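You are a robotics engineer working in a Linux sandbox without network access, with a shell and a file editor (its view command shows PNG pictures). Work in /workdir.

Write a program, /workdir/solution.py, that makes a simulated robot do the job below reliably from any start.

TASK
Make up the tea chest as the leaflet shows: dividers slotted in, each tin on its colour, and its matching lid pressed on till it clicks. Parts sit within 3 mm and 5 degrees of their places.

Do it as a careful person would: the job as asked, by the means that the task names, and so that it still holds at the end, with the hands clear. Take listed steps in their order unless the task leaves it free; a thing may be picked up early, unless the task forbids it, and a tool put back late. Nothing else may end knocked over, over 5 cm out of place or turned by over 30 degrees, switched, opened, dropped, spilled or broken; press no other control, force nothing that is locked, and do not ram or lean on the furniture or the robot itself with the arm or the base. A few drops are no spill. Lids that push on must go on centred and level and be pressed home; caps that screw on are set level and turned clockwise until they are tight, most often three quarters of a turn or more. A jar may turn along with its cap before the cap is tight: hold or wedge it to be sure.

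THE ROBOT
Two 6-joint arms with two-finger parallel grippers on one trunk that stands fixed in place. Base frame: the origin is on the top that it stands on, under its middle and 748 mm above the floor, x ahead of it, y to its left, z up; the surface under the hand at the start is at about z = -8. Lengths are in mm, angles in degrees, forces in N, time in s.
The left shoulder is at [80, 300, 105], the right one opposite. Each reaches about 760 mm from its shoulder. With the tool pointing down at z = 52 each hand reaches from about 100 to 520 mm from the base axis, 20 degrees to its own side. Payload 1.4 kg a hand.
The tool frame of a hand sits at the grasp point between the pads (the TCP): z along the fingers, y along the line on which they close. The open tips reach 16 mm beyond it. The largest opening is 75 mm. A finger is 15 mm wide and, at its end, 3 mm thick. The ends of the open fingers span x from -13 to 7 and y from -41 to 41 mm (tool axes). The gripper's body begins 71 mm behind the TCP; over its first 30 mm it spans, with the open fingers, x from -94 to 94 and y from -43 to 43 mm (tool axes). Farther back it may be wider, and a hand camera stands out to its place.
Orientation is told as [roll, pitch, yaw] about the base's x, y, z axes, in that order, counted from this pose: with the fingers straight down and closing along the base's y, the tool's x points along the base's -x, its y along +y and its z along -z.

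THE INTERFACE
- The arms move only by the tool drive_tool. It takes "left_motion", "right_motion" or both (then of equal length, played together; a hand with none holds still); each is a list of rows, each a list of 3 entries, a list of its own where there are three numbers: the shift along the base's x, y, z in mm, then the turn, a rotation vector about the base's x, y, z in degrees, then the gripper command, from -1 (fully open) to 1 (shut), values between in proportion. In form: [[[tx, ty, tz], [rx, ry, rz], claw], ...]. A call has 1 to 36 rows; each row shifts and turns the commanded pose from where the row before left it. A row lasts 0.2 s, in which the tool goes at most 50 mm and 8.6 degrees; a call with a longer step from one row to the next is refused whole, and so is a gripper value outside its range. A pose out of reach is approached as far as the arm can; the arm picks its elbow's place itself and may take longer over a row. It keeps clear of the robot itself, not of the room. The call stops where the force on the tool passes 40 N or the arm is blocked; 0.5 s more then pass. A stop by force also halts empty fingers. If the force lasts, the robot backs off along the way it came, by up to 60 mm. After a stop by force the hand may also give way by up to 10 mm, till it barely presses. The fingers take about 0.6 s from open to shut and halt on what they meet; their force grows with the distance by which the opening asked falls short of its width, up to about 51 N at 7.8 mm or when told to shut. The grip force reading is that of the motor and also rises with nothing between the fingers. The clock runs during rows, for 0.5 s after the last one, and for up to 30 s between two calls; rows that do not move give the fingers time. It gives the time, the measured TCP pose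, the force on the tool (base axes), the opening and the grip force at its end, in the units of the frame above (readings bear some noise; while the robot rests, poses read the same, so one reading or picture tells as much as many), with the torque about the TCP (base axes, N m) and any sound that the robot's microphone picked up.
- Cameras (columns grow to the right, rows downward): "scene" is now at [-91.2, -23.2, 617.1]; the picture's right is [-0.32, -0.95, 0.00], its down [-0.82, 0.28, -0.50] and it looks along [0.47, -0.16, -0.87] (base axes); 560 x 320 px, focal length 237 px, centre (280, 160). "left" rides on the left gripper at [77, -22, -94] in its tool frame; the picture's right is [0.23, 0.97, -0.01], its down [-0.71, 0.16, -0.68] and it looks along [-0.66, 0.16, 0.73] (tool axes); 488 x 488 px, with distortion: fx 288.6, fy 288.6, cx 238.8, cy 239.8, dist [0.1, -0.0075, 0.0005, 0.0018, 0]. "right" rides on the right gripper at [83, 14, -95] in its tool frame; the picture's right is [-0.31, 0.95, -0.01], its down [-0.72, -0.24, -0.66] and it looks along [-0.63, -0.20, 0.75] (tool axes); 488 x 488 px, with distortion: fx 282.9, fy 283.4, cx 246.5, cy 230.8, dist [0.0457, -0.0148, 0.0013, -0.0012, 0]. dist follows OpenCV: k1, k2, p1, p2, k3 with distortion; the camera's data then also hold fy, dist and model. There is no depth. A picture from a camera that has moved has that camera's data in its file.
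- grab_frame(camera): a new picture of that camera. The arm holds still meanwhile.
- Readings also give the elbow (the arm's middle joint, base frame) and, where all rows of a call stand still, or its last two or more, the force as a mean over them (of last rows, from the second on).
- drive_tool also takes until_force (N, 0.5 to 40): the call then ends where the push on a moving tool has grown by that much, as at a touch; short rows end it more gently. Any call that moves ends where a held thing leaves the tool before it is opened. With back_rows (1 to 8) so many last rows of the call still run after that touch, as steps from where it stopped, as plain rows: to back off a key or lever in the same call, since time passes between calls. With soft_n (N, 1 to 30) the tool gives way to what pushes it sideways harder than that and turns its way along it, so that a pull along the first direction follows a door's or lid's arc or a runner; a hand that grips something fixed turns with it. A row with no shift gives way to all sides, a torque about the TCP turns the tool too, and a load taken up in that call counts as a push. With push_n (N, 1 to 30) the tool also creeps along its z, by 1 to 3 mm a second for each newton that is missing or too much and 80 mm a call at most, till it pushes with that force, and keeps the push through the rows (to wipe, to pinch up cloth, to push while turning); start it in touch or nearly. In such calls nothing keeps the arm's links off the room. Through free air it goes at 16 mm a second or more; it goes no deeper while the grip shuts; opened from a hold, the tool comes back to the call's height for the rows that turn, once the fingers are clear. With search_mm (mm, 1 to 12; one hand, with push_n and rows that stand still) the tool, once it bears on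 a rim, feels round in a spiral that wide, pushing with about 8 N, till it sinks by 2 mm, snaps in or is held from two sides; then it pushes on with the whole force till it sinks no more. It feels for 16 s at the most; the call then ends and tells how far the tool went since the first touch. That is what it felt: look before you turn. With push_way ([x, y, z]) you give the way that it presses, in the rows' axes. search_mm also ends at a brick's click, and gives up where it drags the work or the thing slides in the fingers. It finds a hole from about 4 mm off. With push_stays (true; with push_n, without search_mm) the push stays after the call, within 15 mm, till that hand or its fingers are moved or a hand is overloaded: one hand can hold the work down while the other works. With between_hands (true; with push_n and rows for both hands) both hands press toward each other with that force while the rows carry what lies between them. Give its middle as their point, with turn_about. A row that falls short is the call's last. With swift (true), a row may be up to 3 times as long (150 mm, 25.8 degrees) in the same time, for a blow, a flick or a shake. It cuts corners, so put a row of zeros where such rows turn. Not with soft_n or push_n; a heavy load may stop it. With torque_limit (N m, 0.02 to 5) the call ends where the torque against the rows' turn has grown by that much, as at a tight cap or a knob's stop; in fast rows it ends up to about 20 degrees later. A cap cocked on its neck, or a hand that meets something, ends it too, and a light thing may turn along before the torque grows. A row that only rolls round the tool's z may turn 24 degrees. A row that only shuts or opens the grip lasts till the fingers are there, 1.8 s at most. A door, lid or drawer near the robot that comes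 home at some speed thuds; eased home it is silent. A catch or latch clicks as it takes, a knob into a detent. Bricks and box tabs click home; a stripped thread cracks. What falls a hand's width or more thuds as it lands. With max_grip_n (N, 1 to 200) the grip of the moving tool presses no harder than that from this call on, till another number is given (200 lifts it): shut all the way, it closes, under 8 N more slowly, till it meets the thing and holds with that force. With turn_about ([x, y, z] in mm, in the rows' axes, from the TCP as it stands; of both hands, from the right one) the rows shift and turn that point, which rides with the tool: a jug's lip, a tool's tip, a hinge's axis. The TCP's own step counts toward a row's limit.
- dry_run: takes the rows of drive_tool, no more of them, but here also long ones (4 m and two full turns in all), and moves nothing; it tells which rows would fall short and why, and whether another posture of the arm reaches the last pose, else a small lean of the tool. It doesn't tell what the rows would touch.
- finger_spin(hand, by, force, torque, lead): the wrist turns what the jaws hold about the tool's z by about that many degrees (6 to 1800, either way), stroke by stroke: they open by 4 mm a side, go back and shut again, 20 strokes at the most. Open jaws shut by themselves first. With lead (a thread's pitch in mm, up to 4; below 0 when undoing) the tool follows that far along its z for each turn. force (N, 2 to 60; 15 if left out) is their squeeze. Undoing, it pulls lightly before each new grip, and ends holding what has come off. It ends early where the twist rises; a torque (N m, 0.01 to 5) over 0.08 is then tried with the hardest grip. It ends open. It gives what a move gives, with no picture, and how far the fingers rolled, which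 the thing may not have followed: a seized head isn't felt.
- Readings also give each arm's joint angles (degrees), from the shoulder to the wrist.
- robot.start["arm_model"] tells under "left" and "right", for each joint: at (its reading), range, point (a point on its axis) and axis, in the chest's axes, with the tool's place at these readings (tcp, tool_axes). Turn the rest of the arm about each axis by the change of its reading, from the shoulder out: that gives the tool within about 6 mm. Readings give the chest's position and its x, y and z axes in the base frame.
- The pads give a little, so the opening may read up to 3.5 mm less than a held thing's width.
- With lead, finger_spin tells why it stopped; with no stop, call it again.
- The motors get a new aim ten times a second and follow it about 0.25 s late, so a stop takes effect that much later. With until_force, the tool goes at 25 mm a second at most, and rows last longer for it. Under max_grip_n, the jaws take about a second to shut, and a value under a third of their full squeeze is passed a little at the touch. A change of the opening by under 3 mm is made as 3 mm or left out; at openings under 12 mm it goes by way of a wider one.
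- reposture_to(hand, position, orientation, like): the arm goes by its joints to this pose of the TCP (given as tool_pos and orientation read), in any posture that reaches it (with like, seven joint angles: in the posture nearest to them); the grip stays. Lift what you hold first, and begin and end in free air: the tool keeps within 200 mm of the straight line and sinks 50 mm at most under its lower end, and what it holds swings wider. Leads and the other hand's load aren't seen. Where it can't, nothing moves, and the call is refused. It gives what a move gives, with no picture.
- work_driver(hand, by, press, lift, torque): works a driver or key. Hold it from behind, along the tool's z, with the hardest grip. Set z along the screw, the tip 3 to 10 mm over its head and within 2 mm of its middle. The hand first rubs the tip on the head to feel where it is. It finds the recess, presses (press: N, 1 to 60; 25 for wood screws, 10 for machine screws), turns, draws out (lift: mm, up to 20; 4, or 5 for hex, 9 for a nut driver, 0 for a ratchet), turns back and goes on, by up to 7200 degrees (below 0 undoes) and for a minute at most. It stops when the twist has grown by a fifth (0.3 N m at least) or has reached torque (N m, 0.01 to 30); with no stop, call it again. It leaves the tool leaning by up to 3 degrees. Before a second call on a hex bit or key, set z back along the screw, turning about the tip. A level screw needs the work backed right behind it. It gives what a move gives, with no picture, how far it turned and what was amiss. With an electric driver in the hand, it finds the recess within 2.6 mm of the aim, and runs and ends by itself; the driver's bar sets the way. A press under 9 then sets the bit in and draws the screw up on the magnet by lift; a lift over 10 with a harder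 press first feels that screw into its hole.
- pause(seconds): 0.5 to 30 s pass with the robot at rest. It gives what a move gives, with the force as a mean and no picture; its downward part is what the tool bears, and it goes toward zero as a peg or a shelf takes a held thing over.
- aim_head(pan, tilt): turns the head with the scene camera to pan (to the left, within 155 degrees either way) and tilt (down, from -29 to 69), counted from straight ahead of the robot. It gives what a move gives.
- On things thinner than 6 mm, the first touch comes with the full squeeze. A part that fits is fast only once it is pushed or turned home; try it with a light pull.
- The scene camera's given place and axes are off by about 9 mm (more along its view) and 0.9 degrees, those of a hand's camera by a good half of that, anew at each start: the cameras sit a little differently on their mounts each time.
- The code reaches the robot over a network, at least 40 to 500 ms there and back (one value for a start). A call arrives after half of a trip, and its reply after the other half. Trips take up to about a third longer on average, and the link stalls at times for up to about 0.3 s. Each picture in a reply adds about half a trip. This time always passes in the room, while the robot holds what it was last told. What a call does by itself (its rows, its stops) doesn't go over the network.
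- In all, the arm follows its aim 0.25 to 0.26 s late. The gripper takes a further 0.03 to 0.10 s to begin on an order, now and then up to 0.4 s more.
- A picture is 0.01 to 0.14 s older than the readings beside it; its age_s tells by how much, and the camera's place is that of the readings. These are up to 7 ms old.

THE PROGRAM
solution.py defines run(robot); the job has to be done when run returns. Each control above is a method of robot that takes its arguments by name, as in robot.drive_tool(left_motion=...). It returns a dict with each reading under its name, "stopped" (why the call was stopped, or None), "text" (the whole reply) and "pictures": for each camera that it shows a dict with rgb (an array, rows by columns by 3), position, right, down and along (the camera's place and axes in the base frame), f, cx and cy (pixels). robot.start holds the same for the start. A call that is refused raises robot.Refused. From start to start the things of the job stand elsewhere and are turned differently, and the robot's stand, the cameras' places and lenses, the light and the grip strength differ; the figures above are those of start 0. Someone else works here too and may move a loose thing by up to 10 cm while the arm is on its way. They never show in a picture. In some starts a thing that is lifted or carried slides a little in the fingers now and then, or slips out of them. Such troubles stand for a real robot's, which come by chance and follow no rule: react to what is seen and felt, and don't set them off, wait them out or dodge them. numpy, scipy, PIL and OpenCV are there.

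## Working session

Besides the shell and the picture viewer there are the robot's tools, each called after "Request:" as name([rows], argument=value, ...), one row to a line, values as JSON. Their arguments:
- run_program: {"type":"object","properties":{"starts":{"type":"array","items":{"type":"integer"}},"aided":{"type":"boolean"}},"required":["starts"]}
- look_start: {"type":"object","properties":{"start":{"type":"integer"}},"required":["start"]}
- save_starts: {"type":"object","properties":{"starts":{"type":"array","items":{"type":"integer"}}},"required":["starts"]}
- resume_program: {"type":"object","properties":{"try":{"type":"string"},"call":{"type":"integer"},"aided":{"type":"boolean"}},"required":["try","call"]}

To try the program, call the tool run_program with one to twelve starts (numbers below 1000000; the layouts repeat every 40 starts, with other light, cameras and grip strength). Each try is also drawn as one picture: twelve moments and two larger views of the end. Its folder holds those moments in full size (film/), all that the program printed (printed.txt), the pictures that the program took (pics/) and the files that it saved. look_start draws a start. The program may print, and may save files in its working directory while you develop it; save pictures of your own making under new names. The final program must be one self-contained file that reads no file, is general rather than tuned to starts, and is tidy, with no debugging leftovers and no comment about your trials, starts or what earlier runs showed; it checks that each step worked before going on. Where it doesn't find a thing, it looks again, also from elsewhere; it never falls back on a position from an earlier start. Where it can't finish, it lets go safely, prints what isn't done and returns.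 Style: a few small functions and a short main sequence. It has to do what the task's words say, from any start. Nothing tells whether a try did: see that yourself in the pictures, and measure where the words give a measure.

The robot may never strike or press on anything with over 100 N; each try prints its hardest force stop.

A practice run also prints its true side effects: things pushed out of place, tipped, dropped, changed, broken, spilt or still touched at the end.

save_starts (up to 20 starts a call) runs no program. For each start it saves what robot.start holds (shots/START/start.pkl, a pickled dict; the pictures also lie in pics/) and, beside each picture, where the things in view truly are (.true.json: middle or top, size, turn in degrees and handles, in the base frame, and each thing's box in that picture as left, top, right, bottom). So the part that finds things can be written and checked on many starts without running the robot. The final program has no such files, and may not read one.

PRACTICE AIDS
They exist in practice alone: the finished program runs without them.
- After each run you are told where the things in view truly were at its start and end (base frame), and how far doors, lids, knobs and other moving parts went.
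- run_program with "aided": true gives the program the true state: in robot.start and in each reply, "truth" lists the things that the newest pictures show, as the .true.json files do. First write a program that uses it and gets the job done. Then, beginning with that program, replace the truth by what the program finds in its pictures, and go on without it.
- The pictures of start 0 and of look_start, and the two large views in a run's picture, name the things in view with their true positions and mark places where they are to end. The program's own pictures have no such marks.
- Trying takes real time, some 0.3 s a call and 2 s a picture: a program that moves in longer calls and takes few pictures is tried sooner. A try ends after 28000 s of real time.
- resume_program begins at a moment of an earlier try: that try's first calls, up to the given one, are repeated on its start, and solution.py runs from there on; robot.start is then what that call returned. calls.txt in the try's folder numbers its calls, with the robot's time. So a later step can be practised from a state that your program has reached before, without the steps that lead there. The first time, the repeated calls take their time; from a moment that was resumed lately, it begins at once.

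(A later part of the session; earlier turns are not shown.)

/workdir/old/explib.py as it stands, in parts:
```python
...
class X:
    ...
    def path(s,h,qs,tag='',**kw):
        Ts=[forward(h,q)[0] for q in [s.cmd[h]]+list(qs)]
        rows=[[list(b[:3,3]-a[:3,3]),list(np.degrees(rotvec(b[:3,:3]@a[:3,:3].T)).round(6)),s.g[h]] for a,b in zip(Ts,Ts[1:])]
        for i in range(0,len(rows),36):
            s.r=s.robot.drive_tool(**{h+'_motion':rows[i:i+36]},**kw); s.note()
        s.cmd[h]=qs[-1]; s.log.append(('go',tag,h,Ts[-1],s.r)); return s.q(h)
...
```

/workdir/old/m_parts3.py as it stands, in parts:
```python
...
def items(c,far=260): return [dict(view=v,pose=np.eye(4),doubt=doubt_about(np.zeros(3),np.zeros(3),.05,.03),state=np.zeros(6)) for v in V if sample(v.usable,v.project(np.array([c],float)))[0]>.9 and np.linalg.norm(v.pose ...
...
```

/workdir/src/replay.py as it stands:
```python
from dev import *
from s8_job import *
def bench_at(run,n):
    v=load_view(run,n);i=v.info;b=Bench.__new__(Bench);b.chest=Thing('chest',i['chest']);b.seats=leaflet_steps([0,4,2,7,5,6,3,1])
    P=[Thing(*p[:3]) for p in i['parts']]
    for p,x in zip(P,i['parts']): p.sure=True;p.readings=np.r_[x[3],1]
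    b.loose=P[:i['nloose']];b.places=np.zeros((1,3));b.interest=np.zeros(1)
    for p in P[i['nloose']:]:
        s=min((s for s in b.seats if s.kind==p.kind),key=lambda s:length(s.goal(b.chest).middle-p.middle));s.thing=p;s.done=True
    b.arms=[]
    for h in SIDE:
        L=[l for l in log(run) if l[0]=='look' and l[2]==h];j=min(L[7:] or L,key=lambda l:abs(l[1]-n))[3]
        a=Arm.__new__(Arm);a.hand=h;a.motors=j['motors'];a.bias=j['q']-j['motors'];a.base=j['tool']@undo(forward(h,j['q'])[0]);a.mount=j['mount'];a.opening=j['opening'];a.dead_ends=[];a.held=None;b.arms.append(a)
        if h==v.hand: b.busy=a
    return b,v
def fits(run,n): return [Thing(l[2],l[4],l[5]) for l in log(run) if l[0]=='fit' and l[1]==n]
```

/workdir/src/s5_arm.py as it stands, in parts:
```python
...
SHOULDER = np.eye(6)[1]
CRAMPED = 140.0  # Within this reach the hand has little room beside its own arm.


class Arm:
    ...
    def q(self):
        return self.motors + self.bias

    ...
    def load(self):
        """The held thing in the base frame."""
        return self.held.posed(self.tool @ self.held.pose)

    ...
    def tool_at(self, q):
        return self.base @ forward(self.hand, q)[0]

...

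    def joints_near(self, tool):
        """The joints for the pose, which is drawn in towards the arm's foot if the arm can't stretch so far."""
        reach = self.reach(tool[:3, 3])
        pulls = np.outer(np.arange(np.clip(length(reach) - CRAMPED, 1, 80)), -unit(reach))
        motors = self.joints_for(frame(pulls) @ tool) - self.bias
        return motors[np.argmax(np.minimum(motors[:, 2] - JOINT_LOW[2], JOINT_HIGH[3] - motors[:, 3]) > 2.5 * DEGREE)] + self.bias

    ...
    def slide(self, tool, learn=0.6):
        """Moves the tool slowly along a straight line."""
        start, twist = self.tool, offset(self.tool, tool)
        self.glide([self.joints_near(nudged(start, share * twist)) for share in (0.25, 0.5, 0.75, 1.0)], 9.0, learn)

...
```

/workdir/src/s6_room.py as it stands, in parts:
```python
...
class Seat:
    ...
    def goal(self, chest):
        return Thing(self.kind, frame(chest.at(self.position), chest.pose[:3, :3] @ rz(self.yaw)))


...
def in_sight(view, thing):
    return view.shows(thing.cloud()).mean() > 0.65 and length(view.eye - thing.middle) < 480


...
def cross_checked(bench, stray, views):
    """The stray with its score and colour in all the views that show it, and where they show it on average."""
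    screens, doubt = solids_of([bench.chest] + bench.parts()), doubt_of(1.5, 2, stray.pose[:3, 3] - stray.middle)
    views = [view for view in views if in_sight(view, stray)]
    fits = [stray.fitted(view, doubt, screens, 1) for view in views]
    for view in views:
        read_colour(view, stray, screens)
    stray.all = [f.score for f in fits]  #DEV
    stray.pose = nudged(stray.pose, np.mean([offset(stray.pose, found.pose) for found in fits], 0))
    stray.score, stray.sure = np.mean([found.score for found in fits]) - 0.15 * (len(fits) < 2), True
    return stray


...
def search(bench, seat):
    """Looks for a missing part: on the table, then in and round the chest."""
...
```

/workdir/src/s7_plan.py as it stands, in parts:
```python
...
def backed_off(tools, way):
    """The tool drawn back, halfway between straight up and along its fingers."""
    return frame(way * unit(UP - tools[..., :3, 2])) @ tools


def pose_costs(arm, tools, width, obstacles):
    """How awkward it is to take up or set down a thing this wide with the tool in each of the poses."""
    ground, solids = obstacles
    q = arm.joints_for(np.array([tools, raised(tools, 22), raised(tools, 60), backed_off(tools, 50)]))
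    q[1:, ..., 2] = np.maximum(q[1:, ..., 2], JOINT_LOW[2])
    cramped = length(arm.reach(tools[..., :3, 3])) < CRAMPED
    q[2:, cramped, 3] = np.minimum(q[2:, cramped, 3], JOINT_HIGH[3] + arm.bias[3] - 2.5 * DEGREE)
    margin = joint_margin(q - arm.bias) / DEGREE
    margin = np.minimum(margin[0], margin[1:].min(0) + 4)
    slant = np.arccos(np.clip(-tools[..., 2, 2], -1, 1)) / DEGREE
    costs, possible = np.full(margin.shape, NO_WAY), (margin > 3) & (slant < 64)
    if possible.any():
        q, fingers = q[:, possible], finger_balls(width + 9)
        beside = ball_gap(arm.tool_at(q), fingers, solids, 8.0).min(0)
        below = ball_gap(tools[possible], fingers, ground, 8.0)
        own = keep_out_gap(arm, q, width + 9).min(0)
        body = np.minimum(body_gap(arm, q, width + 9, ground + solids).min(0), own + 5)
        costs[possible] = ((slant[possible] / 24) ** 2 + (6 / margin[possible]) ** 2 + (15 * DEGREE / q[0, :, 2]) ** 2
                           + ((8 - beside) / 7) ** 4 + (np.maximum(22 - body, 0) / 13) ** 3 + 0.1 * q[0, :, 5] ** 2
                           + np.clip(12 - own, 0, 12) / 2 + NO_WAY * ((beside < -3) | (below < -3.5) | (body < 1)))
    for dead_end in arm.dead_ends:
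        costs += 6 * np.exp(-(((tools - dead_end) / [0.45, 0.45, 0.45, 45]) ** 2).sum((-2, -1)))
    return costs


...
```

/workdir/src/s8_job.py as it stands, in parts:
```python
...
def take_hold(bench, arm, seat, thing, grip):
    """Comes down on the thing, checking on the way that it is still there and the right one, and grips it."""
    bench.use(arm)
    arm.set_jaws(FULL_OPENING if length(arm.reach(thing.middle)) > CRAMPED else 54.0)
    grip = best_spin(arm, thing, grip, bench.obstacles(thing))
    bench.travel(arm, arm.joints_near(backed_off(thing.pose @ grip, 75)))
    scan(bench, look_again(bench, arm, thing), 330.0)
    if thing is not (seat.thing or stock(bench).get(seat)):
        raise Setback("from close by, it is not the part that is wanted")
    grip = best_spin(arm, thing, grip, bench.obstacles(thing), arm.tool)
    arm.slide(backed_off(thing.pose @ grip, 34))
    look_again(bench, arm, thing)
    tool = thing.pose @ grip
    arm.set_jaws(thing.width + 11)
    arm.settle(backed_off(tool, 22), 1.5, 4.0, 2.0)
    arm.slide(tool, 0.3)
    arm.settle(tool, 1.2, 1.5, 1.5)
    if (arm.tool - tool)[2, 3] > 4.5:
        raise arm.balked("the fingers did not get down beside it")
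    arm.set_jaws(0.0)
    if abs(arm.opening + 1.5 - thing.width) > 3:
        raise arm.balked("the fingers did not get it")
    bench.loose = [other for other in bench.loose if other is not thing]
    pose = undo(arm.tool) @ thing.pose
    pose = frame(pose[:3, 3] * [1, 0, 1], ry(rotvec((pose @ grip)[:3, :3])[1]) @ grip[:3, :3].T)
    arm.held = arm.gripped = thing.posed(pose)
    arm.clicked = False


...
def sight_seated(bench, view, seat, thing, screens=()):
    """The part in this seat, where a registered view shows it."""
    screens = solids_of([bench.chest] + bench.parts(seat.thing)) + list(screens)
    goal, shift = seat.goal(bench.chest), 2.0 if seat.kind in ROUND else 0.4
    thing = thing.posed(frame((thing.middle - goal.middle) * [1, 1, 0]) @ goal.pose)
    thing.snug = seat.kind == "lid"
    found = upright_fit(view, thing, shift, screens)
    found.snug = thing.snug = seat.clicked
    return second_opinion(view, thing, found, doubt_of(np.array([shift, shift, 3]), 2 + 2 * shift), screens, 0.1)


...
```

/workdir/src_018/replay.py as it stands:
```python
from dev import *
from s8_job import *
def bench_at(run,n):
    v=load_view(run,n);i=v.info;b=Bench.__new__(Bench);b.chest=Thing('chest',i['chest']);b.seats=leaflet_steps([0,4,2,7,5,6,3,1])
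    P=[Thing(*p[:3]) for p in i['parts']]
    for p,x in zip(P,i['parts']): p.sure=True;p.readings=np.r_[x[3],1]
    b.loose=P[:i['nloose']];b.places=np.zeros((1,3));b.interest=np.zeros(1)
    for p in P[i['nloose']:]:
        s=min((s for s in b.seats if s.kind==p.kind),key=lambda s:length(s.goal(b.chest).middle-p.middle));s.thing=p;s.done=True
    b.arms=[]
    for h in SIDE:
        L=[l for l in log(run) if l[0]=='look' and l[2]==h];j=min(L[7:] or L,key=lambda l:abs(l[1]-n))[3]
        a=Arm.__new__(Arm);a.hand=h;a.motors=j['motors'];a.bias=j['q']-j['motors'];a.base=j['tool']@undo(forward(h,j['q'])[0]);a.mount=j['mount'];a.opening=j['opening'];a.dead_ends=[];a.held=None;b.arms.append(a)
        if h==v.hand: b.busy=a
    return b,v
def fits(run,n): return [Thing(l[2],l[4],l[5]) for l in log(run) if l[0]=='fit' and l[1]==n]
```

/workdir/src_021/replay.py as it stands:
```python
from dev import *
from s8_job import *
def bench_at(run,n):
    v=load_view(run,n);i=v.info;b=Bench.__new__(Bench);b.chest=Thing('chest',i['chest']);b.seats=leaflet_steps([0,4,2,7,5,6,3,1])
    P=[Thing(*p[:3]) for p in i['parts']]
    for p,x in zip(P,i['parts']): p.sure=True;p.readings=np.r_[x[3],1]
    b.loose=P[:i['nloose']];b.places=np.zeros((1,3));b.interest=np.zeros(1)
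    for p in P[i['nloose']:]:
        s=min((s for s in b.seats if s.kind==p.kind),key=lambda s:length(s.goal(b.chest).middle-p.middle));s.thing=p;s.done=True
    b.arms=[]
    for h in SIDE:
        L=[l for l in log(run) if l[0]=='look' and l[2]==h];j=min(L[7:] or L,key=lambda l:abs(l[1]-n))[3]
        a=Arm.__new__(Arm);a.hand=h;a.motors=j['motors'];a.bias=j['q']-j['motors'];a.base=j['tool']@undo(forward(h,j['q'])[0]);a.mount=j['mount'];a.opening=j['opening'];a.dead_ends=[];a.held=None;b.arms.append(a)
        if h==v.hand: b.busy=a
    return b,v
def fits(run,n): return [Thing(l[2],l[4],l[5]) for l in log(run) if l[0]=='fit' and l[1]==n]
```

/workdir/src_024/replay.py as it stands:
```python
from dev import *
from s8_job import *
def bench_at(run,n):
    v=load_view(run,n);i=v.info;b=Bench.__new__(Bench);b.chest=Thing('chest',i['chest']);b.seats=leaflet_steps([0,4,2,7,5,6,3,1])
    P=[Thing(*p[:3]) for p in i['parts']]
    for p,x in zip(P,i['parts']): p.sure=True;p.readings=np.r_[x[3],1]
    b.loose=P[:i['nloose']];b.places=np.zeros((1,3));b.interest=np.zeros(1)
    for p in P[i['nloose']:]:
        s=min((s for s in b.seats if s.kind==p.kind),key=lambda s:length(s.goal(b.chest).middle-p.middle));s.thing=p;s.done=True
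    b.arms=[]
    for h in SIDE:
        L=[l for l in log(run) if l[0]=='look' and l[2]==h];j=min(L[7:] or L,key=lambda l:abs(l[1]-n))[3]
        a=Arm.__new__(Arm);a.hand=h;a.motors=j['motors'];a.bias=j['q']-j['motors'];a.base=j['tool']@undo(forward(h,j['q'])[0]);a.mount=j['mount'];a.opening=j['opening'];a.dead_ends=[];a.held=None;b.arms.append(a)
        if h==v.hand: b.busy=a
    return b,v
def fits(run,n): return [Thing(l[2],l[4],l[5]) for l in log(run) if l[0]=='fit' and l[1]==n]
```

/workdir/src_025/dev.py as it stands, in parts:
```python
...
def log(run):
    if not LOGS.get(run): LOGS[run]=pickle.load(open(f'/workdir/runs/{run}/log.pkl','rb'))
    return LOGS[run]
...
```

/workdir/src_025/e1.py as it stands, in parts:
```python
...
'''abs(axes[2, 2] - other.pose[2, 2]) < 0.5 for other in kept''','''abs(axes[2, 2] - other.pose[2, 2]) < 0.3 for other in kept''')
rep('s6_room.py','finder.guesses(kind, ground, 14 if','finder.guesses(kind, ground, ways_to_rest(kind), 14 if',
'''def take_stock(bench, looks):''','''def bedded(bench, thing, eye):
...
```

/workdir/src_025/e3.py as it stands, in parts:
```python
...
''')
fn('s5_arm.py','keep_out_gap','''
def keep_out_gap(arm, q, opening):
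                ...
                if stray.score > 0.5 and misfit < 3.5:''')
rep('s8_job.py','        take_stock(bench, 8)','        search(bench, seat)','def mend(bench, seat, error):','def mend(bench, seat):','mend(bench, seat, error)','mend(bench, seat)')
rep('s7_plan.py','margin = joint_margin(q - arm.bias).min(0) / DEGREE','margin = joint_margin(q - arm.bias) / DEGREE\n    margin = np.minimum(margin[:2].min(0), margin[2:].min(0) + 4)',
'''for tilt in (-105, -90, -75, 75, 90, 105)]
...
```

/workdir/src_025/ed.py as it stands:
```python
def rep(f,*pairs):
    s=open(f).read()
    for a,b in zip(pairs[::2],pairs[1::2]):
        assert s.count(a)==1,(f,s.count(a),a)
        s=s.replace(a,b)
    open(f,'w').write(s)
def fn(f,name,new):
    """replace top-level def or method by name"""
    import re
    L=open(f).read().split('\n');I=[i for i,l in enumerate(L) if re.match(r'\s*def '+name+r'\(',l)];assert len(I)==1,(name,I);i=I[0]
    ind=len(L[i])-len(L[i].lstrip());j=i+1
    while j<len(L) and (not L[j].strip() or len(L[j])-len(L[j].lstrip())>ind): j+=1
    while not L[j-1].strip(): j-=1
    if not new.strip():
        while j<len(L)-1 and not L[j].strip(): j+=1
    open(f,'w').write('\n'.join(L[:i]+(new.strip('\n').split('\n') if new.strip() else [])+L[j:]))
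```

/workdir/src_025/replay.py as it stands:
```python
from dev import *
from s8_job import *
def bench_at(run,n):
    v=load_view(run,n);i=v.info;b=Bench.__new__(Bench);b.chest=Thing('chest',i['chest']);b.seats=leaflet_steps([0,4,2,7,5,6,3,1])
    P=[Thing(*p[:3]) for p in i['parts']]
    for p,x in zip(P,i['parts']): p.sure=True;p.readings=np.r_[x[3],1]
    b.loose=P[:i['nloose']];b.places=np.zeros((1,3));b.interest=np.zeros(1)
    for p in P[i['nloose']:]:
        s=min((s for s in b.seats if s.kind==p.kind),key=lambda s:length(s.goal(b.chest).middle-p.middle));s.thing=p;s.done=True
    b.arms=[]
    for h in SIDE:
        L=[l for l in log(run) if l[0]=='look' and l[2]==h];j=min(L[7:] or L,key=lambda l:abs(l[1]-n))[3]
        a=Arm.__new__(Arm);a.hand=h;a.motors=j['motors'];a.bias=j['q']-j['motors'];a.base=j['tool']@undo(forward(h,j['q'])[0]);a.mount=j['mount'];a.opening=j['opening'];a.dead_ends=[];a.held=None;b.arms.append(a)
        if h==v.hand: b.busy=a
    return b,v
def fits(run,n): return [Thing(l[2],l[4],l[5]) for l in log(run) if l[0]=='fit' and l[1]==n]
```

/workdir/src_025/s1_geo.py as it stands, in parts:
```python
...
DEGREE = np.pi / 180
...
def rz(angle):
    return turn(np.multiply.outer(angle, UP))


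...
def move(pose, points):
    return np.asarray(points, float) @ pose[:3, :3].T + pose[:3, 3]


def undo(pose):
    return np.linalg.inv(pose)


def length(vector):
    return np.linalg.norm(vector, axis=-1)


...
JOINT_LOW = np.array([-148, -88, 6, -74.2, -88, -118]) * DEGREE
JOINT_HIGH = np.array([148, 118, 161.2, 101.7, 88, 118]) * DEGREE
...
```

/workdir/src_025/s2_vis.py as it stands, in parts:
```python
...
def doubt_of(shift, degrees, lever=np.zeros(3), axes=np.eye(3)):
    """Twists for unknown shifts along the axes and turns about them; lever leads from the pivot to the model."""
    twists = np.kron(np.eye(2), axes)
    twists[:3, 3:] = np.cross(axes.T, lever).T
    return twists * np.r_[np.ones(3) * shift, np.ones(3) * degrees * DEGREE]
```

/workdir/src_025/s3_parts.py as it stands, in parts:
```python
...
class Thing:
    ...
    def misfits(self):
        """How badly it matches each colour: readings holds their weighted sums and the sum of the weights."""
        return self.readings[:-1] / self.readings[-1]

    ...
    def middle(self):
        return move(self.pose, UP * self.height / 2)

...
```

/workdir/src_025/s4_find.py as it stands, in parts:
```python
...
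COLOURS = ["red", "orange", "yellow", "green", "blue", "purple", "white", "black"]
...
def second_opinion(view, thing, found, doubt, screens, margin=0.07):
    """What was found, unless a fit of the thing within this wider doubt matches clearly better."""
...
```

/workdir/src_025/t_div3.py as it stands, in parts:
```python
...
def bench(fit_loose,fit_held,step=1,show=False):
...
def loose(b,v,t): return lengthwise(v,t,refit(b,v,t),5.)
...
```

View /workdir/pics/m.png

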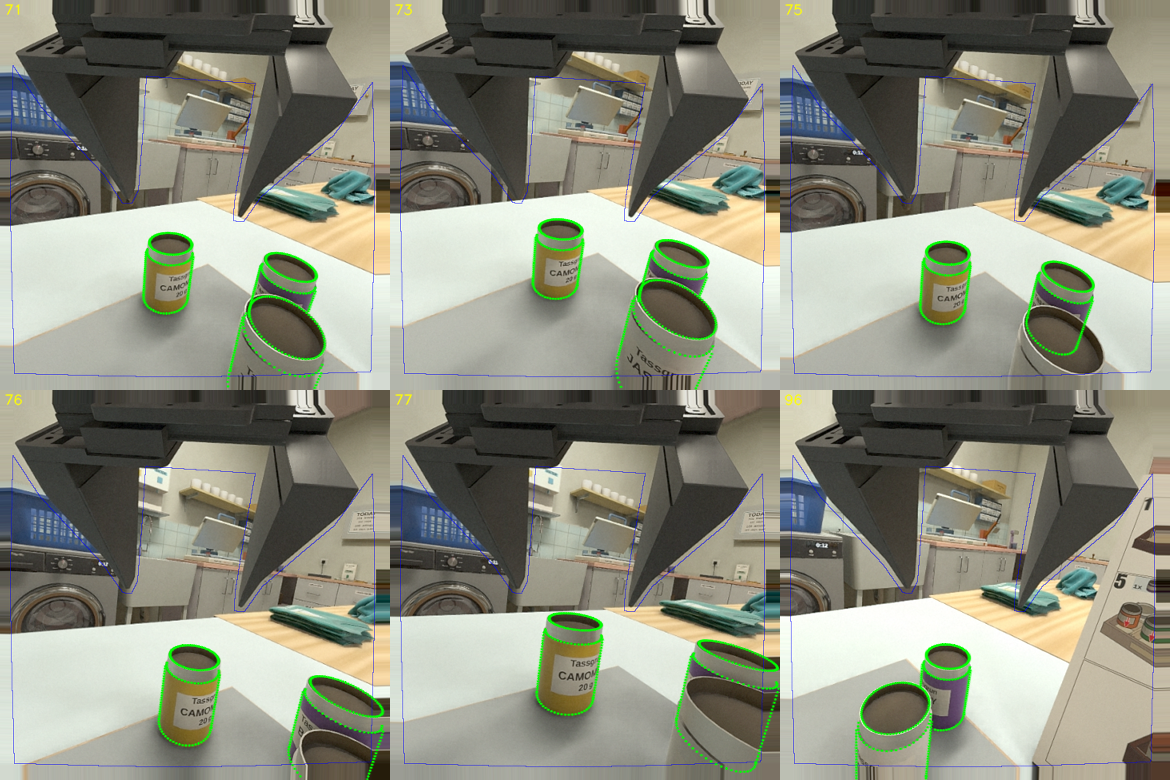

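```bash
cd /workdir/src; export OMP_NUM_THREADS=1; cat > t_elbow.py <<'E'
from replay import *
import os
R=[]
for d in sorted(glob.glob('../runs/02[457]_start*')):
    r=os.path.basename(d);L=pickle.load(open(d+'/log.pkl','rb'));looks={l[1]:l for l in L if l[0]=='look'};F={}
    for l in L:
        if l[0]=='fit' and l[1] in looks and l[1]>16: F.setdefault(l[1],[]).append(l)
    for n,f in F.items():
        i=looks[n][3];c=[x for x in f if x[2]=='chest']
        if c: x=max(c,key=lambda x:x[5]);kind=0
        elif not i['held']: x=max(f,key=lambda x:x[5]);kind=1
        else: continue
        if x[5]<.6: continue
        p=move(x[4]@undo(x[3]),i['tool'][:3,3])-i['tool'][:3,3] if kind==0 else x[4][:3,3]-x[3][:3,3]
        R.append((r,n,kind,i['motors']/DEGREE,p@rz(i['motors'][0])))
for kind in (0,1):
  for lo,hi in ((0,12),(12,16),(16,20),(20,25),(25,30),(30,40),(40,60),(60,100),(100,180)):
    E=np.array([x[4] for x in R if x[2]==kind and lo<=x[3][2]<hi]).reshape(-1,3)
    if len(E): print(kind,lo,hi,len(E),np.sqrt((E**2).mean(0)),np.abs(E).max(0))
for x in sorted(R,key=lambda x:-length(x[4]))[:16]: print(x[:3],x[3].round(),x[4])
E
python t_elbow.py
```

```text
0 12 16 4 [1.51 0.9  0.88] [1.93 1.52 1.37]
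0 16 20 3 [0.71 0.97 1.17] [1.23 1.18 1.64]
0 20 25 31 [0.82 0.96 0.97] [1.65 2.   1.88]
0 25 30 50 [0.93 0.98 1.25] [2.14 2.17 2.89]
0 30 40 334 [1.36 0.95 0.92] [4.68 2.67 2.05]
0 40 60 1799 [1.34 0.84 0.84] [5.34 2.66 2.39]
0 60 100 1793 [1.17 0.75 0.59] [5.21 3.6  2.11]
0 100 180 24 [0.92 1.19 0.51] [2.   2.56 1.31]
1 0 12 4 [ 7.94 10.59  4.72] [11.86 15.24  6.96]
1 12 16 3 [1.74 3.88 2.57] [2.78 6.68 3.69]
1 16 20 8 [3.01 2.82 1.72] [6.92 7.49 3.66]
1 20 25 14 [2.13 2.16 3.45] [6.28 6.24 9.38]
1 25 30 24 [2.77 2.24 2.26] [9.51 6.56 5.23]
1 30 40 122 [2.53 2.3  1.99] [12.21 14.42  8.84]
1 40 60 239 [1.39 1.18 1.3 ] [5.95 4.23 5.8 ]
1 60 100 786 [1.56 1.36 0.97] [9.28 9.27 6.83]
1 100 180 457 [1.56 1.45 1.01] [11.45 10.26  5.26]
('027_start59', 96, 1) [ 2. 56.  7. 73. -3. -5.] [11.86 15.24  6.96]
('027_start59', 97, 1) [ 4. 43. 37. 50. -2. -2.] [-10.96 -14.42  -3.8 ]
('027_start59', 75, 1) [12. 55. 12. 71.  0.  0.] [ 7.92 14.39  6.33]
('027_start59', 76, 1) [13. 43. 39. 49. -2. -3.] [ -9.64 -12.46  -3.27]
('027_start52', 110, 1) [ 12.  39.  36.  83.  -4. -13.] [-12.21   2.08   8.84]
('024_start23', 78, 1) [ 3. 52. 23. 89. -5.  9.] [-6.28 -6.24  9.38]
('024_start34', 54, 1) [-47.  -9. 103.  75.   2.  -3.] [-11.45  -0.85  -0.44]
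('027_start73', 111, 1) [-17.  50.  16.  95.  -0.  -1.] [ 6.92 -7.49  3.66]
('027_start52', 86, 1) [ 70. -18. 123.  32. -18.  -3.] [-0.48 10.26 -0.59]
('025_start27', 96, 1) [65. 42. 31. 81. -2.  1.] [-4.3  -3.32  8.56]
('027_start58', 75, 1) [ 58.  20.  81.  86. -49. -73.] [-9.28  3.33 -0.77]
('024_start35', 90, 1) [10. 46. 27. 81. -0.  1.] [-9.51  0.44  2.12]
('025_start5', 95, 1) [-16.  19.  67.  77.   2.  -4.] [-1.89 -9.27  1.35]
('027_start73', 112, 1) [-19.  46.  31.  81.  -1.  -3.] [-6.38  6.9  -0.75]
('027_start41', 187, 1) [-73.  28.  62.  81.  -1. -95.] [-3.76  4.92  6.83]
('024_start34', 25, 1) [ 52.  16.  73.  82.  -7. -39.] [-6.38 -6.43 -0.3 ]
```

```bash
cd /workdir/src; export OMP_NUM_THREADS=1; cp -r /workdir/src /workdir/src_027; python - <<'E'
from ed import *
rep('s5_arm.py','''    def joints_near(self, tool):
        """The joints for the pose, which is drawn in towards the arm's foot if the arm can't stretch so far."""
''','''    def joints_near(self, tool, bend=8.5 * DEGREE):
        """The joints for the pose, which is drawn in towards the arm's foot till the elbow bends this much."""
''','''np.argmax(np.minimum(motors[:, 2] - JOINT_LOW[2], JOINT_HIGH[3] - motors[:, 3]) > 2.5 * DEGREE)''','''np.argmax((motors[:, 2] > bend) & (motors[:, 3] < JOINT_HIGH[3] - 2.5 * DEGREE))''',
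'''CRAMPED = 140.0  # Within this reach the hand has little room beside its own arm.
''','''CRAMPED = 140.0  # Within this reach the hand has little room beside its own arm.
LOOKING_BEND = 22 * DEGREE  # With a straighter elbow the camera's place is too unsure for measuring.
''')
rep('s7_plan.py','(15 * DEGREE / q[0, :, 2]) ** 2','(18 * DEGREE / q[0, :, 2]) ** 3')
rep('s8_job.py','arm.joints_near(backed_off(thing.pose @ grip, 75)))','arm.joints_near(backed_off(thing.pose @ grip, 75), LOOKING_BEND))',
'arm.slide(backed_off(thing.pose @ grip, 34))','arm.slide(arm.tool_at(arm.joints_near(backed_off(thing.pose @ grip, 34), LOOKING_BEND)))',
'''    """The part in this seat, where a registered view shows it."""''','''    """The part in this seat, where a registered view shows it: home, or else caught somewhere above."""''',
'''    return second_opinion(view, thing, found, doubt_of(np.array([shift, shift, 3]), 2 + 2 * shift), screens, 0.1)
''','''    caught = second_opinion(view, thing, found, doubt_of(np.array([shift, shift, 3]), 2 + 2 * shift), screens, 0.1)
    return caught if caught.middle[2] > goal.middle[2] - 1.2 else found
''')
rep('s6_room.py','''                 if in_sight(view, stray)]
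        merits = [stray.score + 0.1 * (stray in glimpses) - 0.04 * min(stray.misfits[seat.colour], 5) for stray in found]
        if max(merits, default=0) > 0.54:
            bench.loose.append(found[np.argmax(merits)])
            bench.loose[-1].readings = np.r_[12.0 * (np.arange(len(COLOURS)) != seat.colour), 3]
''','''                 if in_sight(view, stray)] + glimpses
        merits = [stray.score + 0.1 * (stray.sure and stray in glimpses) - 0.04 * min(stray.misfits[seat.colour], 5) for stray in found]
        if max(merits, default=0) > 0.54:
            stray = found[np.argmax(merits)]
            stray.sure, stray.readings = True, np.r_[12.0 * (np.arange(len(COLOURS)) != seat.colour), 3]
            bench.loose.append(stray)
''')
E
grep -h INSPECT ../runs/02[457]*/dbg.txt | python -c "
import sys,re
for l in sys.stdin:
    e=[float(x) for x in re.search(r'\] INSPECT [^[]*\[([^]]*)\]',l)[1].split()]
    if abs(e[2])>.01: print(l.strip()[:100])
" | head -50; cat s2_vis.py s3_parts.py
```

```text
[952s p104] INSPECT purple tin [-0.08 -0.21  0.69] ln3.1 s0.93  calls 441
[1630s p216] INSPECT green lid [-0.93  0.3   1.47] ln2.0 s0.79 clicked calls 983
[1401s p151] INSPECT blue lid [ 0.9   1.02 -0.99] ln2.3 s0.81 clicked calls 717
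[1837s p201] INSPECT green lid [-0.67 -0.5   1.41] ln2.8 s0.82 clicked calls 970
[1906s p209] INSPECT orange lid [-0.   -1.33  1.19] ln1.8 s0.83 clicked calls 1007
[1916s p211] INSPECT blue lid [ 0.36  0.69 -0.25] ln2.7 s0.79 clicked calls 1013
[1952s p216] INSPECT green lid [-0.7  -0.52  1.44] ln2.7 s0.81 clicked calls 1028
[1641s p211] INSPECT blue lid [-1.31 -0.38  1.76] ln2.9 s0.80 clicked calls 960
[1664s p215] INSPECT blue lid [-0.74 -0.31  1.11] ln2.9 s0.85 clicked calls 977
[1711s p187] INSPECT black lid [-0.78 -0.1   0.76] ln2.5 s0.85 clicked calls 872
[1074s p142] INSPECT blue lid [-0.52 -0.2   0.3 ] ln2.3 s0.83 clicked calls 639
[1669s p207] INSPECT red lid [1.26 0.29 0.05] ln2.1 s0.83 clicked calls 1018
[1672s p208] INSPECT blue lid [-0.42  0.04  0.04] ln2.1 s0.84 clicked calls 1021
[1718s p213] INSPECT green lid [-0.65 -0.87  1.49] ln2.1 s0.83 clicked calls 1043
[1874s p211] INSPECT red lid [-0.47  0.02  1.86] ln2.5 s0.87 clicked calls 1028
[1895s p215] INSPECT red lid [ 0.04 -0.04  1.25] ln2.7 s0.86 clicked calls 1043
[1234s p157] INSPECT yellow lid [0.2  0.9  0.73] ln1.8 s0.84 clicked calls 710
[663s p73] INSPECT blue tin [0.62 2.29 0.31] ln3.8 s0.72  calls 301
[1265s p147] INSPECT red lid [-1.46 -1.54  1.11] ln1.9 s0.78 clicked calls 678
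[1490s p168] INSPECT blue lid [ 0.27 -0.11  0.31] ln2.6 s0.83 clicked calls 748
[455s p49] INSPECT short divider [-0.9  -0.1   0.89] ln2.6 s0.85  calls 182
[616s p65] INSPECT red tin [0.36 0.12 0.94] ln2.1 s0.90  calls 292
[1263s p150] INSPECT blue lid [-0.06  0.77  0.03] ln2.6 s0.85 clicked calls 738
[1873s p218] INSPECT blue lid [-0.56  0.45  0.56] ln2.3 s0.85 clicked calls 1128
[2278s p250] INSPECT blue lid [-0.9  -0.56  1.37] ln3.1 s0.82 clicked calls 1169
[1218s p149] INSPECT red lid [-0.66  0.1   1.4 ] ln2.4 s0.81 clicked calls 646
[385s p50] INSPECT short divider [-0.15  0.13  0.14] ln0.4 s0.88  calls 180
[1056s p132] INSPECT orange tin [0.17 0.   0.78] ln1.4 s0.78  calls 573
[1228s p152] INSPECT blue lid [-1.9  -0.51  0.98] ln1.8 s0.81 clicked calls 694
[1798s p215] INSPECT black lid [ 2.69 -0.02 -3.13] ln2.5 s0.67 clicked calls 1030
[1274s p162] INSPECT black lid [ 2.35  0.43 -3.78] ln0.5 s0.83 clicked calls 690
[1289s p165] INSPECT black lid [ 2.34  0.49 -3.78] ln0.6 s0.85 clicked calls 700
[1304s p168] INSPECT black lid [ 2.27  0.46 -3.68] ln0.5 s0.83 clicked calls 710
[1743s p221] INSPECT black lid [ 2.26  0.42 -3.63] ln0.5 s0.83 clicked calls 974
[1758s p224] INSPECT black lid [ 2.4   0.51 -3.86] ln0.7 s0.84 clicked calls 984
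[1773s p227] INSPECT black lid [ 2.26  0.44 -3.68] ln0.5 s0.83 clicked calls 994
[1788s p230] INSPECT black lid [ 2.55  0.49 -3.94] ln0.6 s0.85 clicked calls 1004
[2264s p244] INSPECT blue lid [-1.14 -0.33  0.7 ] ln1.5 s0.86 clicked calls 1122
[1531s p167] INSPECT black lid [-0.48  0.7   0.02] ln2.4 s0.85 clicked calls 783
from s1_geo import *  #DEV


# ---------------------------------------------------------------- pictures and edge models

class View:
    """A picture without lens distortion, with the pose of its camera and masks of the usable and the blown-out pixels."""

    def __init__(self, picture):
        self.focal = np.array([picture["f"], picture.get("fy", picture["f"])])
        self.centre = np.array([picture["cx"], picture["cy"]]) - 0.5
        lens = np.array([[self.focal[0], 0, self.centre[0]], [0, self.focal[1], self.centre[1]], [0, 0, 1]])
        rows, columns = picture["rgb"].shape[:2]
        u, v = cv2.initUndistortRectifyMap(lens, np.array(picture.get("dist", np.zeros(5)), float), None, lens,
                                           (columns, rows), cv2.CV_32FC1)
        self.rgb = cv2.remap(np.float32(picture["rgb"]) / 255, u, v, cv2.INTER_CUBIC,
                             borderMode=cv2.BORDER_REPLICATE).clip(0, 1)
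        self.lab = cv2.GaussianBlur(cv2.cvtColor(self.rgb, cv2.COLOR_RGB2Lab), (0, 0), 0.6)
        self.usable = np.float32((u > 2) & (v > 2) & (u < columns - 3) & (v < rows - 3))
        self.glare = np.float32(cv2.erode(self.lab[..., 0], np.ones((5, 5))) > 97)
        axes = np.array([picture["right"], picture["down"], picture["along"]]).T
        self.pose = frame(picture["position"], turn(rotvec(axes)))

    @property
    def eye(self):
        return self.pose[:3, 3]

    def project(self, points):
        local = (points - self.eye) @ self.pose[:3, :3]
        return local[..., :2] / np.maximum(local[..., 2:], 1.0) * self.focal + self.centre

    def shows(self, points):
        return sample(self.usable, self.project(points)) > 0.99

    def hull(self, points):
        """A mask of the pixels that the convex hull of the points covers."""
        corners = cv2.convexHull(np.int32(self.project(points).clip(-9999, 9999).round()))
        return cv2.fillConvexPoly(np.zeros(self.usable.shape, np.uint8), corners, 1)

    def without(self, solids):
        """A copy of the view in which the pixels that show these solids are not usable."""
        pixels = lattice(np.arange(0, self.usable.shape[1], 4), np.arange(0, self.usable.shape[0], 4)) + 1.5
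        far = move(self.pose, 900 * np.c_[(pixels - self.centre) / self.focal, np.ones(len(pixels))])
        covered = np.uint8(hidden(self.eye, far, solids)).reshape(-1, (self.usable.shape[1] + 3) // 4)
        twin = copy.copy(self)
        twin.usable = self.usable * (1 - cv2.resize(covered, self.usable.shape[::-1], interpolation=cv2.INTER_NEAREST))
        return twin

    def mask_own_hand(self, tool, opening):
        sections = [[(x, opening / 2 + y, z) for x in (back, FINGER_FRONT) for y in (0, thickness)]
                    for z, back, thickness in np.vstack([FINGER, [-85, -95, 27]])]
        parts = [np.array(a + b) * [1, side, 1] for a, b in zip(sections, sections[1:]) for side in (1, -1)]
        parts.append(np.array(list(itertools.product((-95, 6), (-55, 55), (-66, -140)))))
        covered = np.max([self.hull(move(tool, part)) for part in parts], 0)
        self.usable *= 1 - cv2.dilate(covered, np.ones((7, 7), np.uint8))


def sample(image, pixels):
    """Bilinear values of the image at pixels[..., (column, row)]; zero outside."""
    flat = np.float32(np.clip(pixels, -9, 9999)).reshape(-1, 2)
    padded = np.resize(flat, (len(flat) // 1024 + 1, 1024, 2))
    values = cv2.remap(image, padded, None, cv2.INTER_LINEAR).reshape((-1,) + image.shape[2:])
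    return values[:len(flat)].reshape(np.shape(pixels)[:-1] + image.shape[2:])


def line(start, end, step=2.0, sign=0):
    """Edge samples are rows of point, tangent and sign: 1 or -1 if it is brighter or darker on its right, else 0."""
    start, way = np.array(start, float), np.subtract(end, start)
    count = max(1, int(length(way) / step))
    return np.hstack([start + np.outer((np.arange(count) + 0.5) / count, way), np.tile([*unit(way), sign], (count, 1))])


def loop(corners, step=2.0, sign=0):
    return np.vstack([line(a, b, step, sign) for a, b in zip(corners, np.roll(corners, -1, 0))])


def oblong(half_x, half_y, z, step=3.0, x=0.0, sign=0):
    return loop([(x + a * half_x, b * half_y, z) for a, b in ((1, 1), (-1, 1), (-1, -1), (1, -1))], step, sign)


def ring(centre, radius, count=56, sign=0):
    angle = np.arange(count) * 2 * np.pi / count
    cos, sin, zero = np.cos(angle), np.sin(angle), np.zeros(count)
    return np.c_[centre + radius * np.c_[cos, sin, zero], -sin, cos, zero, zero + sign]


def flanks(eye, radius, low, high):
    """The two straight edges that a cylinder about z shows to the eye."""
    bearing, spread = np.arctan2(eye[1], eye[0]), np.arccos(radius / max(length(eye[:2]), radius))
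    return np.vstack([line(rz(a) @ [radius, 0, low], rz(a) @ [radius, 0, high]) for a in (bearing + spread, bearing - spread)])


def carried(pose, edges):
    return np.hstack([move(pose, edges[:, :3]), edges[:, 3:6] @ pose[:3, :3].T, edges[:, 6:]])


def finger_edges(opening):
    """The outline of both fingers as their camera sees it, in the tool frame."""
    path = np.array([[-50.7, 2.2, -35], [-29.6, 1, -10], [-4.9, -0.3, 16], [6.3, -0.3, 16],
                     [6.3, 2.9, 15.6], [6.3, 7.5, -10.4], [6.6, 23.7, -50]]) + [0, opening / 2, -2.3]
    return np.vstack([line(a * [1, side, 1], b * [1, side, 1]) for side in (1, -1) for a, b in zip(path, path[1:])])


def edge_normals(view, edges):
    along = unit(view.project(edges[:, :3] + 0.1 * edges[:, 3:6]) - view.project(edges[:, :3]))
    return np.c_[-along[:, 1], along[:, 0]]


def edge_peaks(view, edges, reach):
    """Looks across each edge sample, half a pixel at a time: places and strengths of the colour steps."""
    normal = edge_normals(view, edges)[:, None]
    steps = np.arange(-2 * reach - 2, 2 * reach + 3) / 2
    across = view.project(edges[:, :3])[:, None] + steps[:, None] * normal
    profile = sum(sample(view.lab, across + normal[..., ::-1] * [k, -k]) for k in (-1.2, 0.0, 1.2)) / 3
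    change = profile[:, 2:] - profile[:, :-2]
    slope = length(change) * (change[..., 0] * edges[:, 6:] >= 0)
    before, here, after = slope[:, :-2], slope[:, 1:-1], slope[:, 2:]
    usable = sample(view.usable, across[:, 2:-2]) > 0.99
    strength = here ** 2 / (here ** 2 + 2.0 ** 2) * ((here > before) & (here >= after) & usable)
    place = steps[2:-2] + np.clip(0.25 * (after - before) / np.maximum(2 * here - before - after, 1e-6), -0.25, 0.25)
    return place, strength, usable


def edge_shifts(view, edges, pivot):
    """How far each edge sample moves across itself, in pixels, for a twist about the pivot."""
    points, normal = edges[:, :3], edge_normals(view, edges)
    moved = view.project(points[:, None] + 0.1 * np.eye(3)) - view.project(points)[:, None]
    shift = (moved * normal[:, None]).sum(2) / 0.1
    return np.hstack([shift, np.cross(points - pivot, shift)])


def best_guess(view, edges, shifts, state, extent):
    """Searches about the state, this many standard deviations wide, for the best match of all edges at once."""
    spread = extent * length(shifts)
    reach = int(np.clip(3 * np.percentile(spread, 80), 5, 70))
    _, strength, usable = edge_peaks(view, edges, reach)
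    guesses = RANDOM.normal(size=(2500, len(state))) * np.linspace(0, 1.4, 2500)[:, None] ** 0.6 * extent
    for width in np.geomspace(np.clip(np.median(spread) / 3, 1.0, 5.0), 0.9, 6):
        kernel = np.exp(-0.5 * (np.arange(-int(5 * width), int(5 * width) + 1) / 2 / width) ** 2)
        padded = np.pad(strength ** (2 * width), ((0, 0), (len(kernel) // 2,) * 2))
        table = np.max([k * padded[:, i:i + strength.shape[1]] for i, k in enumerate(kernel)], 0)
        table = np.pad((table - table.mean(1, keepdims=True)) * usable, ((0, 0), (1, 1)))
        cells = np.clip(2 * (guesses @ shifts.T + reach) + 1.5, 0, table.shape[1] - 1).astype(int)
        score = table[np.arange(len(edges)), cells].mean(1) - 0.004 * ((state + guesses) ** 2).sum(1)
        best = guesses[np.argsort(-score)[:40]]
        blur = np.linalg.cholesky(undo(shifts.T @ shifts / len(edges) / (0.6 * width) ** 2 + 3 * np.eye(len(state))))
        guesses = np.vstack([best, np.repeat(best, 25, 0) + RANDOM.normal(size=(1000, len(state))) @ blur.T])
    return state + best[0]


def refine(view, outline, pose, doubt, state):
    """Draws the model's edges to the nearest ones in the picture; gives the state and the share of edges found."""
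    for width in (1.8, 1.3, 1.0, 0.8, 0.7):
        now = nudged(pose, doubt @ state)
        edges = outline(now)
        edges = edges[view.shows(edges[:, :3])]
        if len(edges) < 12:
            return state, 0.0
        place, strength, _ = edge_peaks(view, edges, int(2.5 * width) + 1)
        pull = strength * np.exp(-0.5 * (place / width) ** 2)
        error, weight = place[np.arange(len(edges)), pull.argmax(1)], pull.max(1)
        shifts = edge_shifts(view, edges, now[:3, 3]) @ doubt
        weighted = shifts.T * weight / width ** 2
        state = state + np.linalg.solve(weighted @ shifts + np.eye(len(state)), weighted @ error - state)
    return state, np.maximum(weight, 0.35 * sample(view.glare, view.project(edges[:, :3]))).mean() - 0.002 * state @ state


def fit(view, outline, pose, doubt, rounds=3, enough=0.75):
    """Moves a model till its edges lie on those in the picture; gives its pose and the share of edges found.

    outline(pose) gives the visible edge samples. The columns of doubt are twists of one standard deviation."""
    best, share = np.zeros(doubt.shape[1]), 0.0
    for attempt in range(rounds):
        state = best * (attempt % 4 != 3)
        now = nudged(pose, doubt @ state)
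        edges = outline(now)
        edges = edges[(np.abs(view.project(edges[:, :3]) - view.centre) < view.centre + 20).all(1)]
        if len(edges) < 12 or (attempt > 1 and share > enough):
            break
        edges = edges[::len(edges) // 350 + 1]
        state = best_guess(view, edges, edge_shifts(view, edges, now[:3, 3]) @ doubt, state, (1.0, 0.4, 0.7, 1.3)[attempt % 4])
        best, share = max((best, share), refine(view, outline, pose, doubt, state), key=lambda result: result[1])
    return nudged(pose, doubt @ best), share


def doubt_of(shift, degrees, lever=np.zeros(3), axes=np.eye(3)):
    """Twists for unknown shifts along the axes and turns about them; lever leads from the pivot to the model."""
    twists = np.kron(np.eye(2), axes)
    twists[:3, 3:] = np.cross(axes.T, lever).T
    return twists * np.r_[np.ones(3) * shift, np.ones(3) * degrees * DEGREE]
from s2_vis import *  #DEV


# ---------------------------------------------------------------- the kit
# Sizes are nominal; Thing.scale holds the measured size of this kit. The chest's frame lies in the middle of its
# floor, x to the back and y to the left. A part's frame lies in the middle of its foot, x along a divider.

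PITCH, INNER_X, INNER_Y, WALL, RIM = 57.0, 54.9, 111.9, 7.05, 31.8
BOARD, TABLE, BOARD_X, BOARD_HALF = -6.0, -16.2, -54.0, (156.0, 368.0)
DIVIDER_HALF, DIVIDER_HEIGHT, DIVIDER_THICK = {"long": 110.6, "short": 53.6}, 37.8, 4.7
TIN_RADIUS, TIN_BODY, TIN_HEIGHT, NECK_RADIUS, MOUTH_RADIUS = 21.1, 47.4, 56.6, 19.9, 18.6
LID_RADIUS, LID_HEIGHT, LID_SEAT = 21.3, 12.4, 47.9
CELLS = [(x * PITCH, y * PITCH) for x in (0.5, -0.5) for y in (-1.5, -0.5, 0.5, 1.5)]
DOTS = [np.array([x + 5.12, y, 0.0]) for x, y in CELLS]
CHEST_HULL = block((-INNER_X - WALL, -INNER_Y - WALL, BOARD), (INNER_X + WALL, INNER_Y + WALL, RIM))
RACK_FEET = [(-111, side * 79) for side in (1, -1)] + [(-159, y + side * 31) for y in (-138, 0, 138) for side in (1, -1)]


def chest_shape():
    outer_x, outer_y = INNER_X + WALL, INNER_Y + WALL
    solids = [block((-INNER_X, -INNER_Y, BOARD), (INNER_X, INNER_Y, 0))]
    edges = [oblong(INNER_X, INNER_Y, 0, sign=-1), oblong(INNER_X, INNER_Y, RIM), oblong(outer_x, outer_y, RIM),
             oblong(outer_x, outer_y, BOARD, 6.0, sign=1)]
    edges += [ring(dot, 12.18, 24) for dot in DOTS]
    for side in (1, -1):
        solids += [block((side * INNER_X, -outer_y, BOARD), (side * outer_x, outer_y, RIM)),
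                   block((-outer_x, side * INNER_Y, BOARD), (outer_x, side * outer_y, RIM)),
                   block((-6.8, side * (INNER_Y - 4.8), 0), (6.8, side * (INNER_Y + 1), RIM + 0.2))]
        solids += [block((side * (INNER_X - 4.8), y - 6.8, 0), (side * (INNER_X + 1), y + 6.8, RIM + 0.2))
                   for y in (-PITCH, 0, PITCH)]
        edges += [line((side * outer_x, y, BOARD), (side * outer_x, y, RIM)) for y in (outer_y, -outer_y)]
    return solids, np.vstack(edges)


def divider_shape(kind):
    end, top, half = DIVIDER_HALF[kind], DIVIDER_HEIGHT, DIVIDER_THICK / 2
    notch = [(-4.3, 0), (-2.8, 4), (-2.8, top / 2), (2.8, top / 2), (2.8, 4), (4.3, 0)]
    cuts, cut_side = ((-PITCH, 0, PITCH), top) if kind == "long" else ((0,), 0.0)
    face = [(-end, top), (-end, 0)] + [(cut + x, z) for cut in cuts for x, z in notch] + [(end, 0), (end, top)]
    face = [(x, abs(cut_side - z)) for x, z in face]
    edges = [loop([(x, y, z) for x, z in face]) for y in (half, -half)]
    corners = [(x, np.clip(z, 1.1, top - 0.4)) for x, z in face if abs(x) == end or z == top]
    edges += [line((x, -half, z), (x, half, z), 1.0) for x, z in corners]
    limits = [-end] + [cut + side * 2.8 for cut in cuts for side in (-1, 1)] + [end]
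    solids = [block((a, -half, 0), (b, half, top)) for a, b in zip(limits[::2], limits[1::2])]
    return solids + [block((-end, -half, top - cut_side), (end, half, top / 2))], np.vstack(edges)


def tin_shape():
    edges = [ring(0 * UP, TIN_RADIUS), ring(LID_SEAT * UP, NECK_RADIUS + 0.3), ring(TIN_HEIGHT * UP, MOUTH_RADIUS, 80, 1)]
    return [drum(TIN_RADIUS, 0, TIN_BODY), drum(NECK_RADIUS, 0, TIN_HEIGHT)], np.vstack(edges)


def lid_shape():
    return [drum(LID_RADIUS, 0, LID_HEIGHT)], np.vstack([ring(z * UP, LID_RADIUS, 72) for z in (0, LID_HEIGHT)])


SHAPES = {"chest": chest_shape(), "long": divider_shape("long"), "short": divider_shape("short"),
          "tin": tin_shape(), "lid": lid_shape()}
ROUND = {"tin": (TIN_RADIUS, 0, TIN_BODY), "lid": (LID_RADIUS, 0, LID_HEIGHT)}
HEIGHT = {"chest": RIM, "long": DIVIDER_HEIGHT, "short": DIVIDER_HEIGHT, "tin": TIN_HEIGHT, "lid": LID_HEIGHT}


class Thing:
    """The chest or one of its parts, with its pose in the base frame."""
    scale = 1.0

    def __init__(self, kind, pose, score=0.0):
        self.kind, self.pose, self.score = kind, pose, score
        self.readings, self.sure, self.snug = np.full(9, 1e-3), False, False

    @property
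    def misfits(self):
        """How badly it matches each colour: readings holds their weighted sums and the sum of the weights."""
        return self.readings[:-1] / self.readings[-1]

    @property
    def height(self):
        return HEIGHT[self.kind] * self.scale

    @property
    def width(self):
        return (2 * ROUND[self.kind][0] if self.kind in ROUND else DIVIDER_THICK) * self.scale

    @property
    def on_side(self):
        return bool(abs(self.pose[2, 2]) < 0.55)

    @property
    def middle(self):
        return move(self.pose, UP * self.height / 2)

    def at(self, points):
        return move(self.pose, np.multiply(points, self.scale))

    def local(self, points):
        return move(undo(self.pose), points) / self.scale

    def solids(self, shape=None):
        return [(is_round, self.pose @ frame(pose[:3, 3] * self.scale, pose[:3, :3]), half * self.scale)
                for is_round, pose, half in shape or SHAPES[self.kind][0]]

    def cloud(self):
        return self.at(SHAPES[self.kind][1][::3, :3])

    def edges(self, eye, screens=()):
        """The edge samples that show from the eye, past the thing itself and the screening solids.

        From close by, a divider's short edges count several times. A lid that is snug on its tin shows no lower edge."""
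        solids, edges = SHAPES[self.kind]
        local_eye = self.local(eye)
        if self.kind in DIVIDER_HALF and length(local_eye) < 240:
            edges = np.repeat(edges, np.where(edges[:, 4] > 0.9, 5, 1), 0)
        if self.kind in ROUND:
            edges = np.vstack([edges[edges[:, 2] >= self.snug], flanks(local_eye, *ROUND[self.kind])])
        if self.kind == "tin" and local_eye[2] < TIN_HEIGHT + 0.2 * length(local_eye):
            edges = np.vstack([edges, ring(TIN_HEIGHT * UP, NECK_RADIUS), flanks(local_eye, NECK_RADIUS, TIN_BODY, TIN_HEIGHT)])
        edges = edges[~hidden(local_eye, edges[:, :3], solids, -0.1)]
        edges = carried(self.pose, np.c_[edges[:, :3] * self.scale, edges[:, 3:]])
        return edges[~hidden(eye, edges[:, :3], screens, 0.3)]

    def posed(self, pose):
        twin = copy.copy(self)
        twin.pose = pose
        return twin

    def fitted(self, view, doubt, screens=(), rounds=3):
        """A copy of the thing where the picture shows it, scored by the share of its edges that were found."""
        pose, share = fit(view, lambda guess: self.posed(guess).edges(view.eye, screens), self.pose, doubt, rounds)
        found = self.posed(pose)
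        found.score = share
        return found


def solids_of(things):
    return [solid for thing in things for solid in thing.solids()]
```

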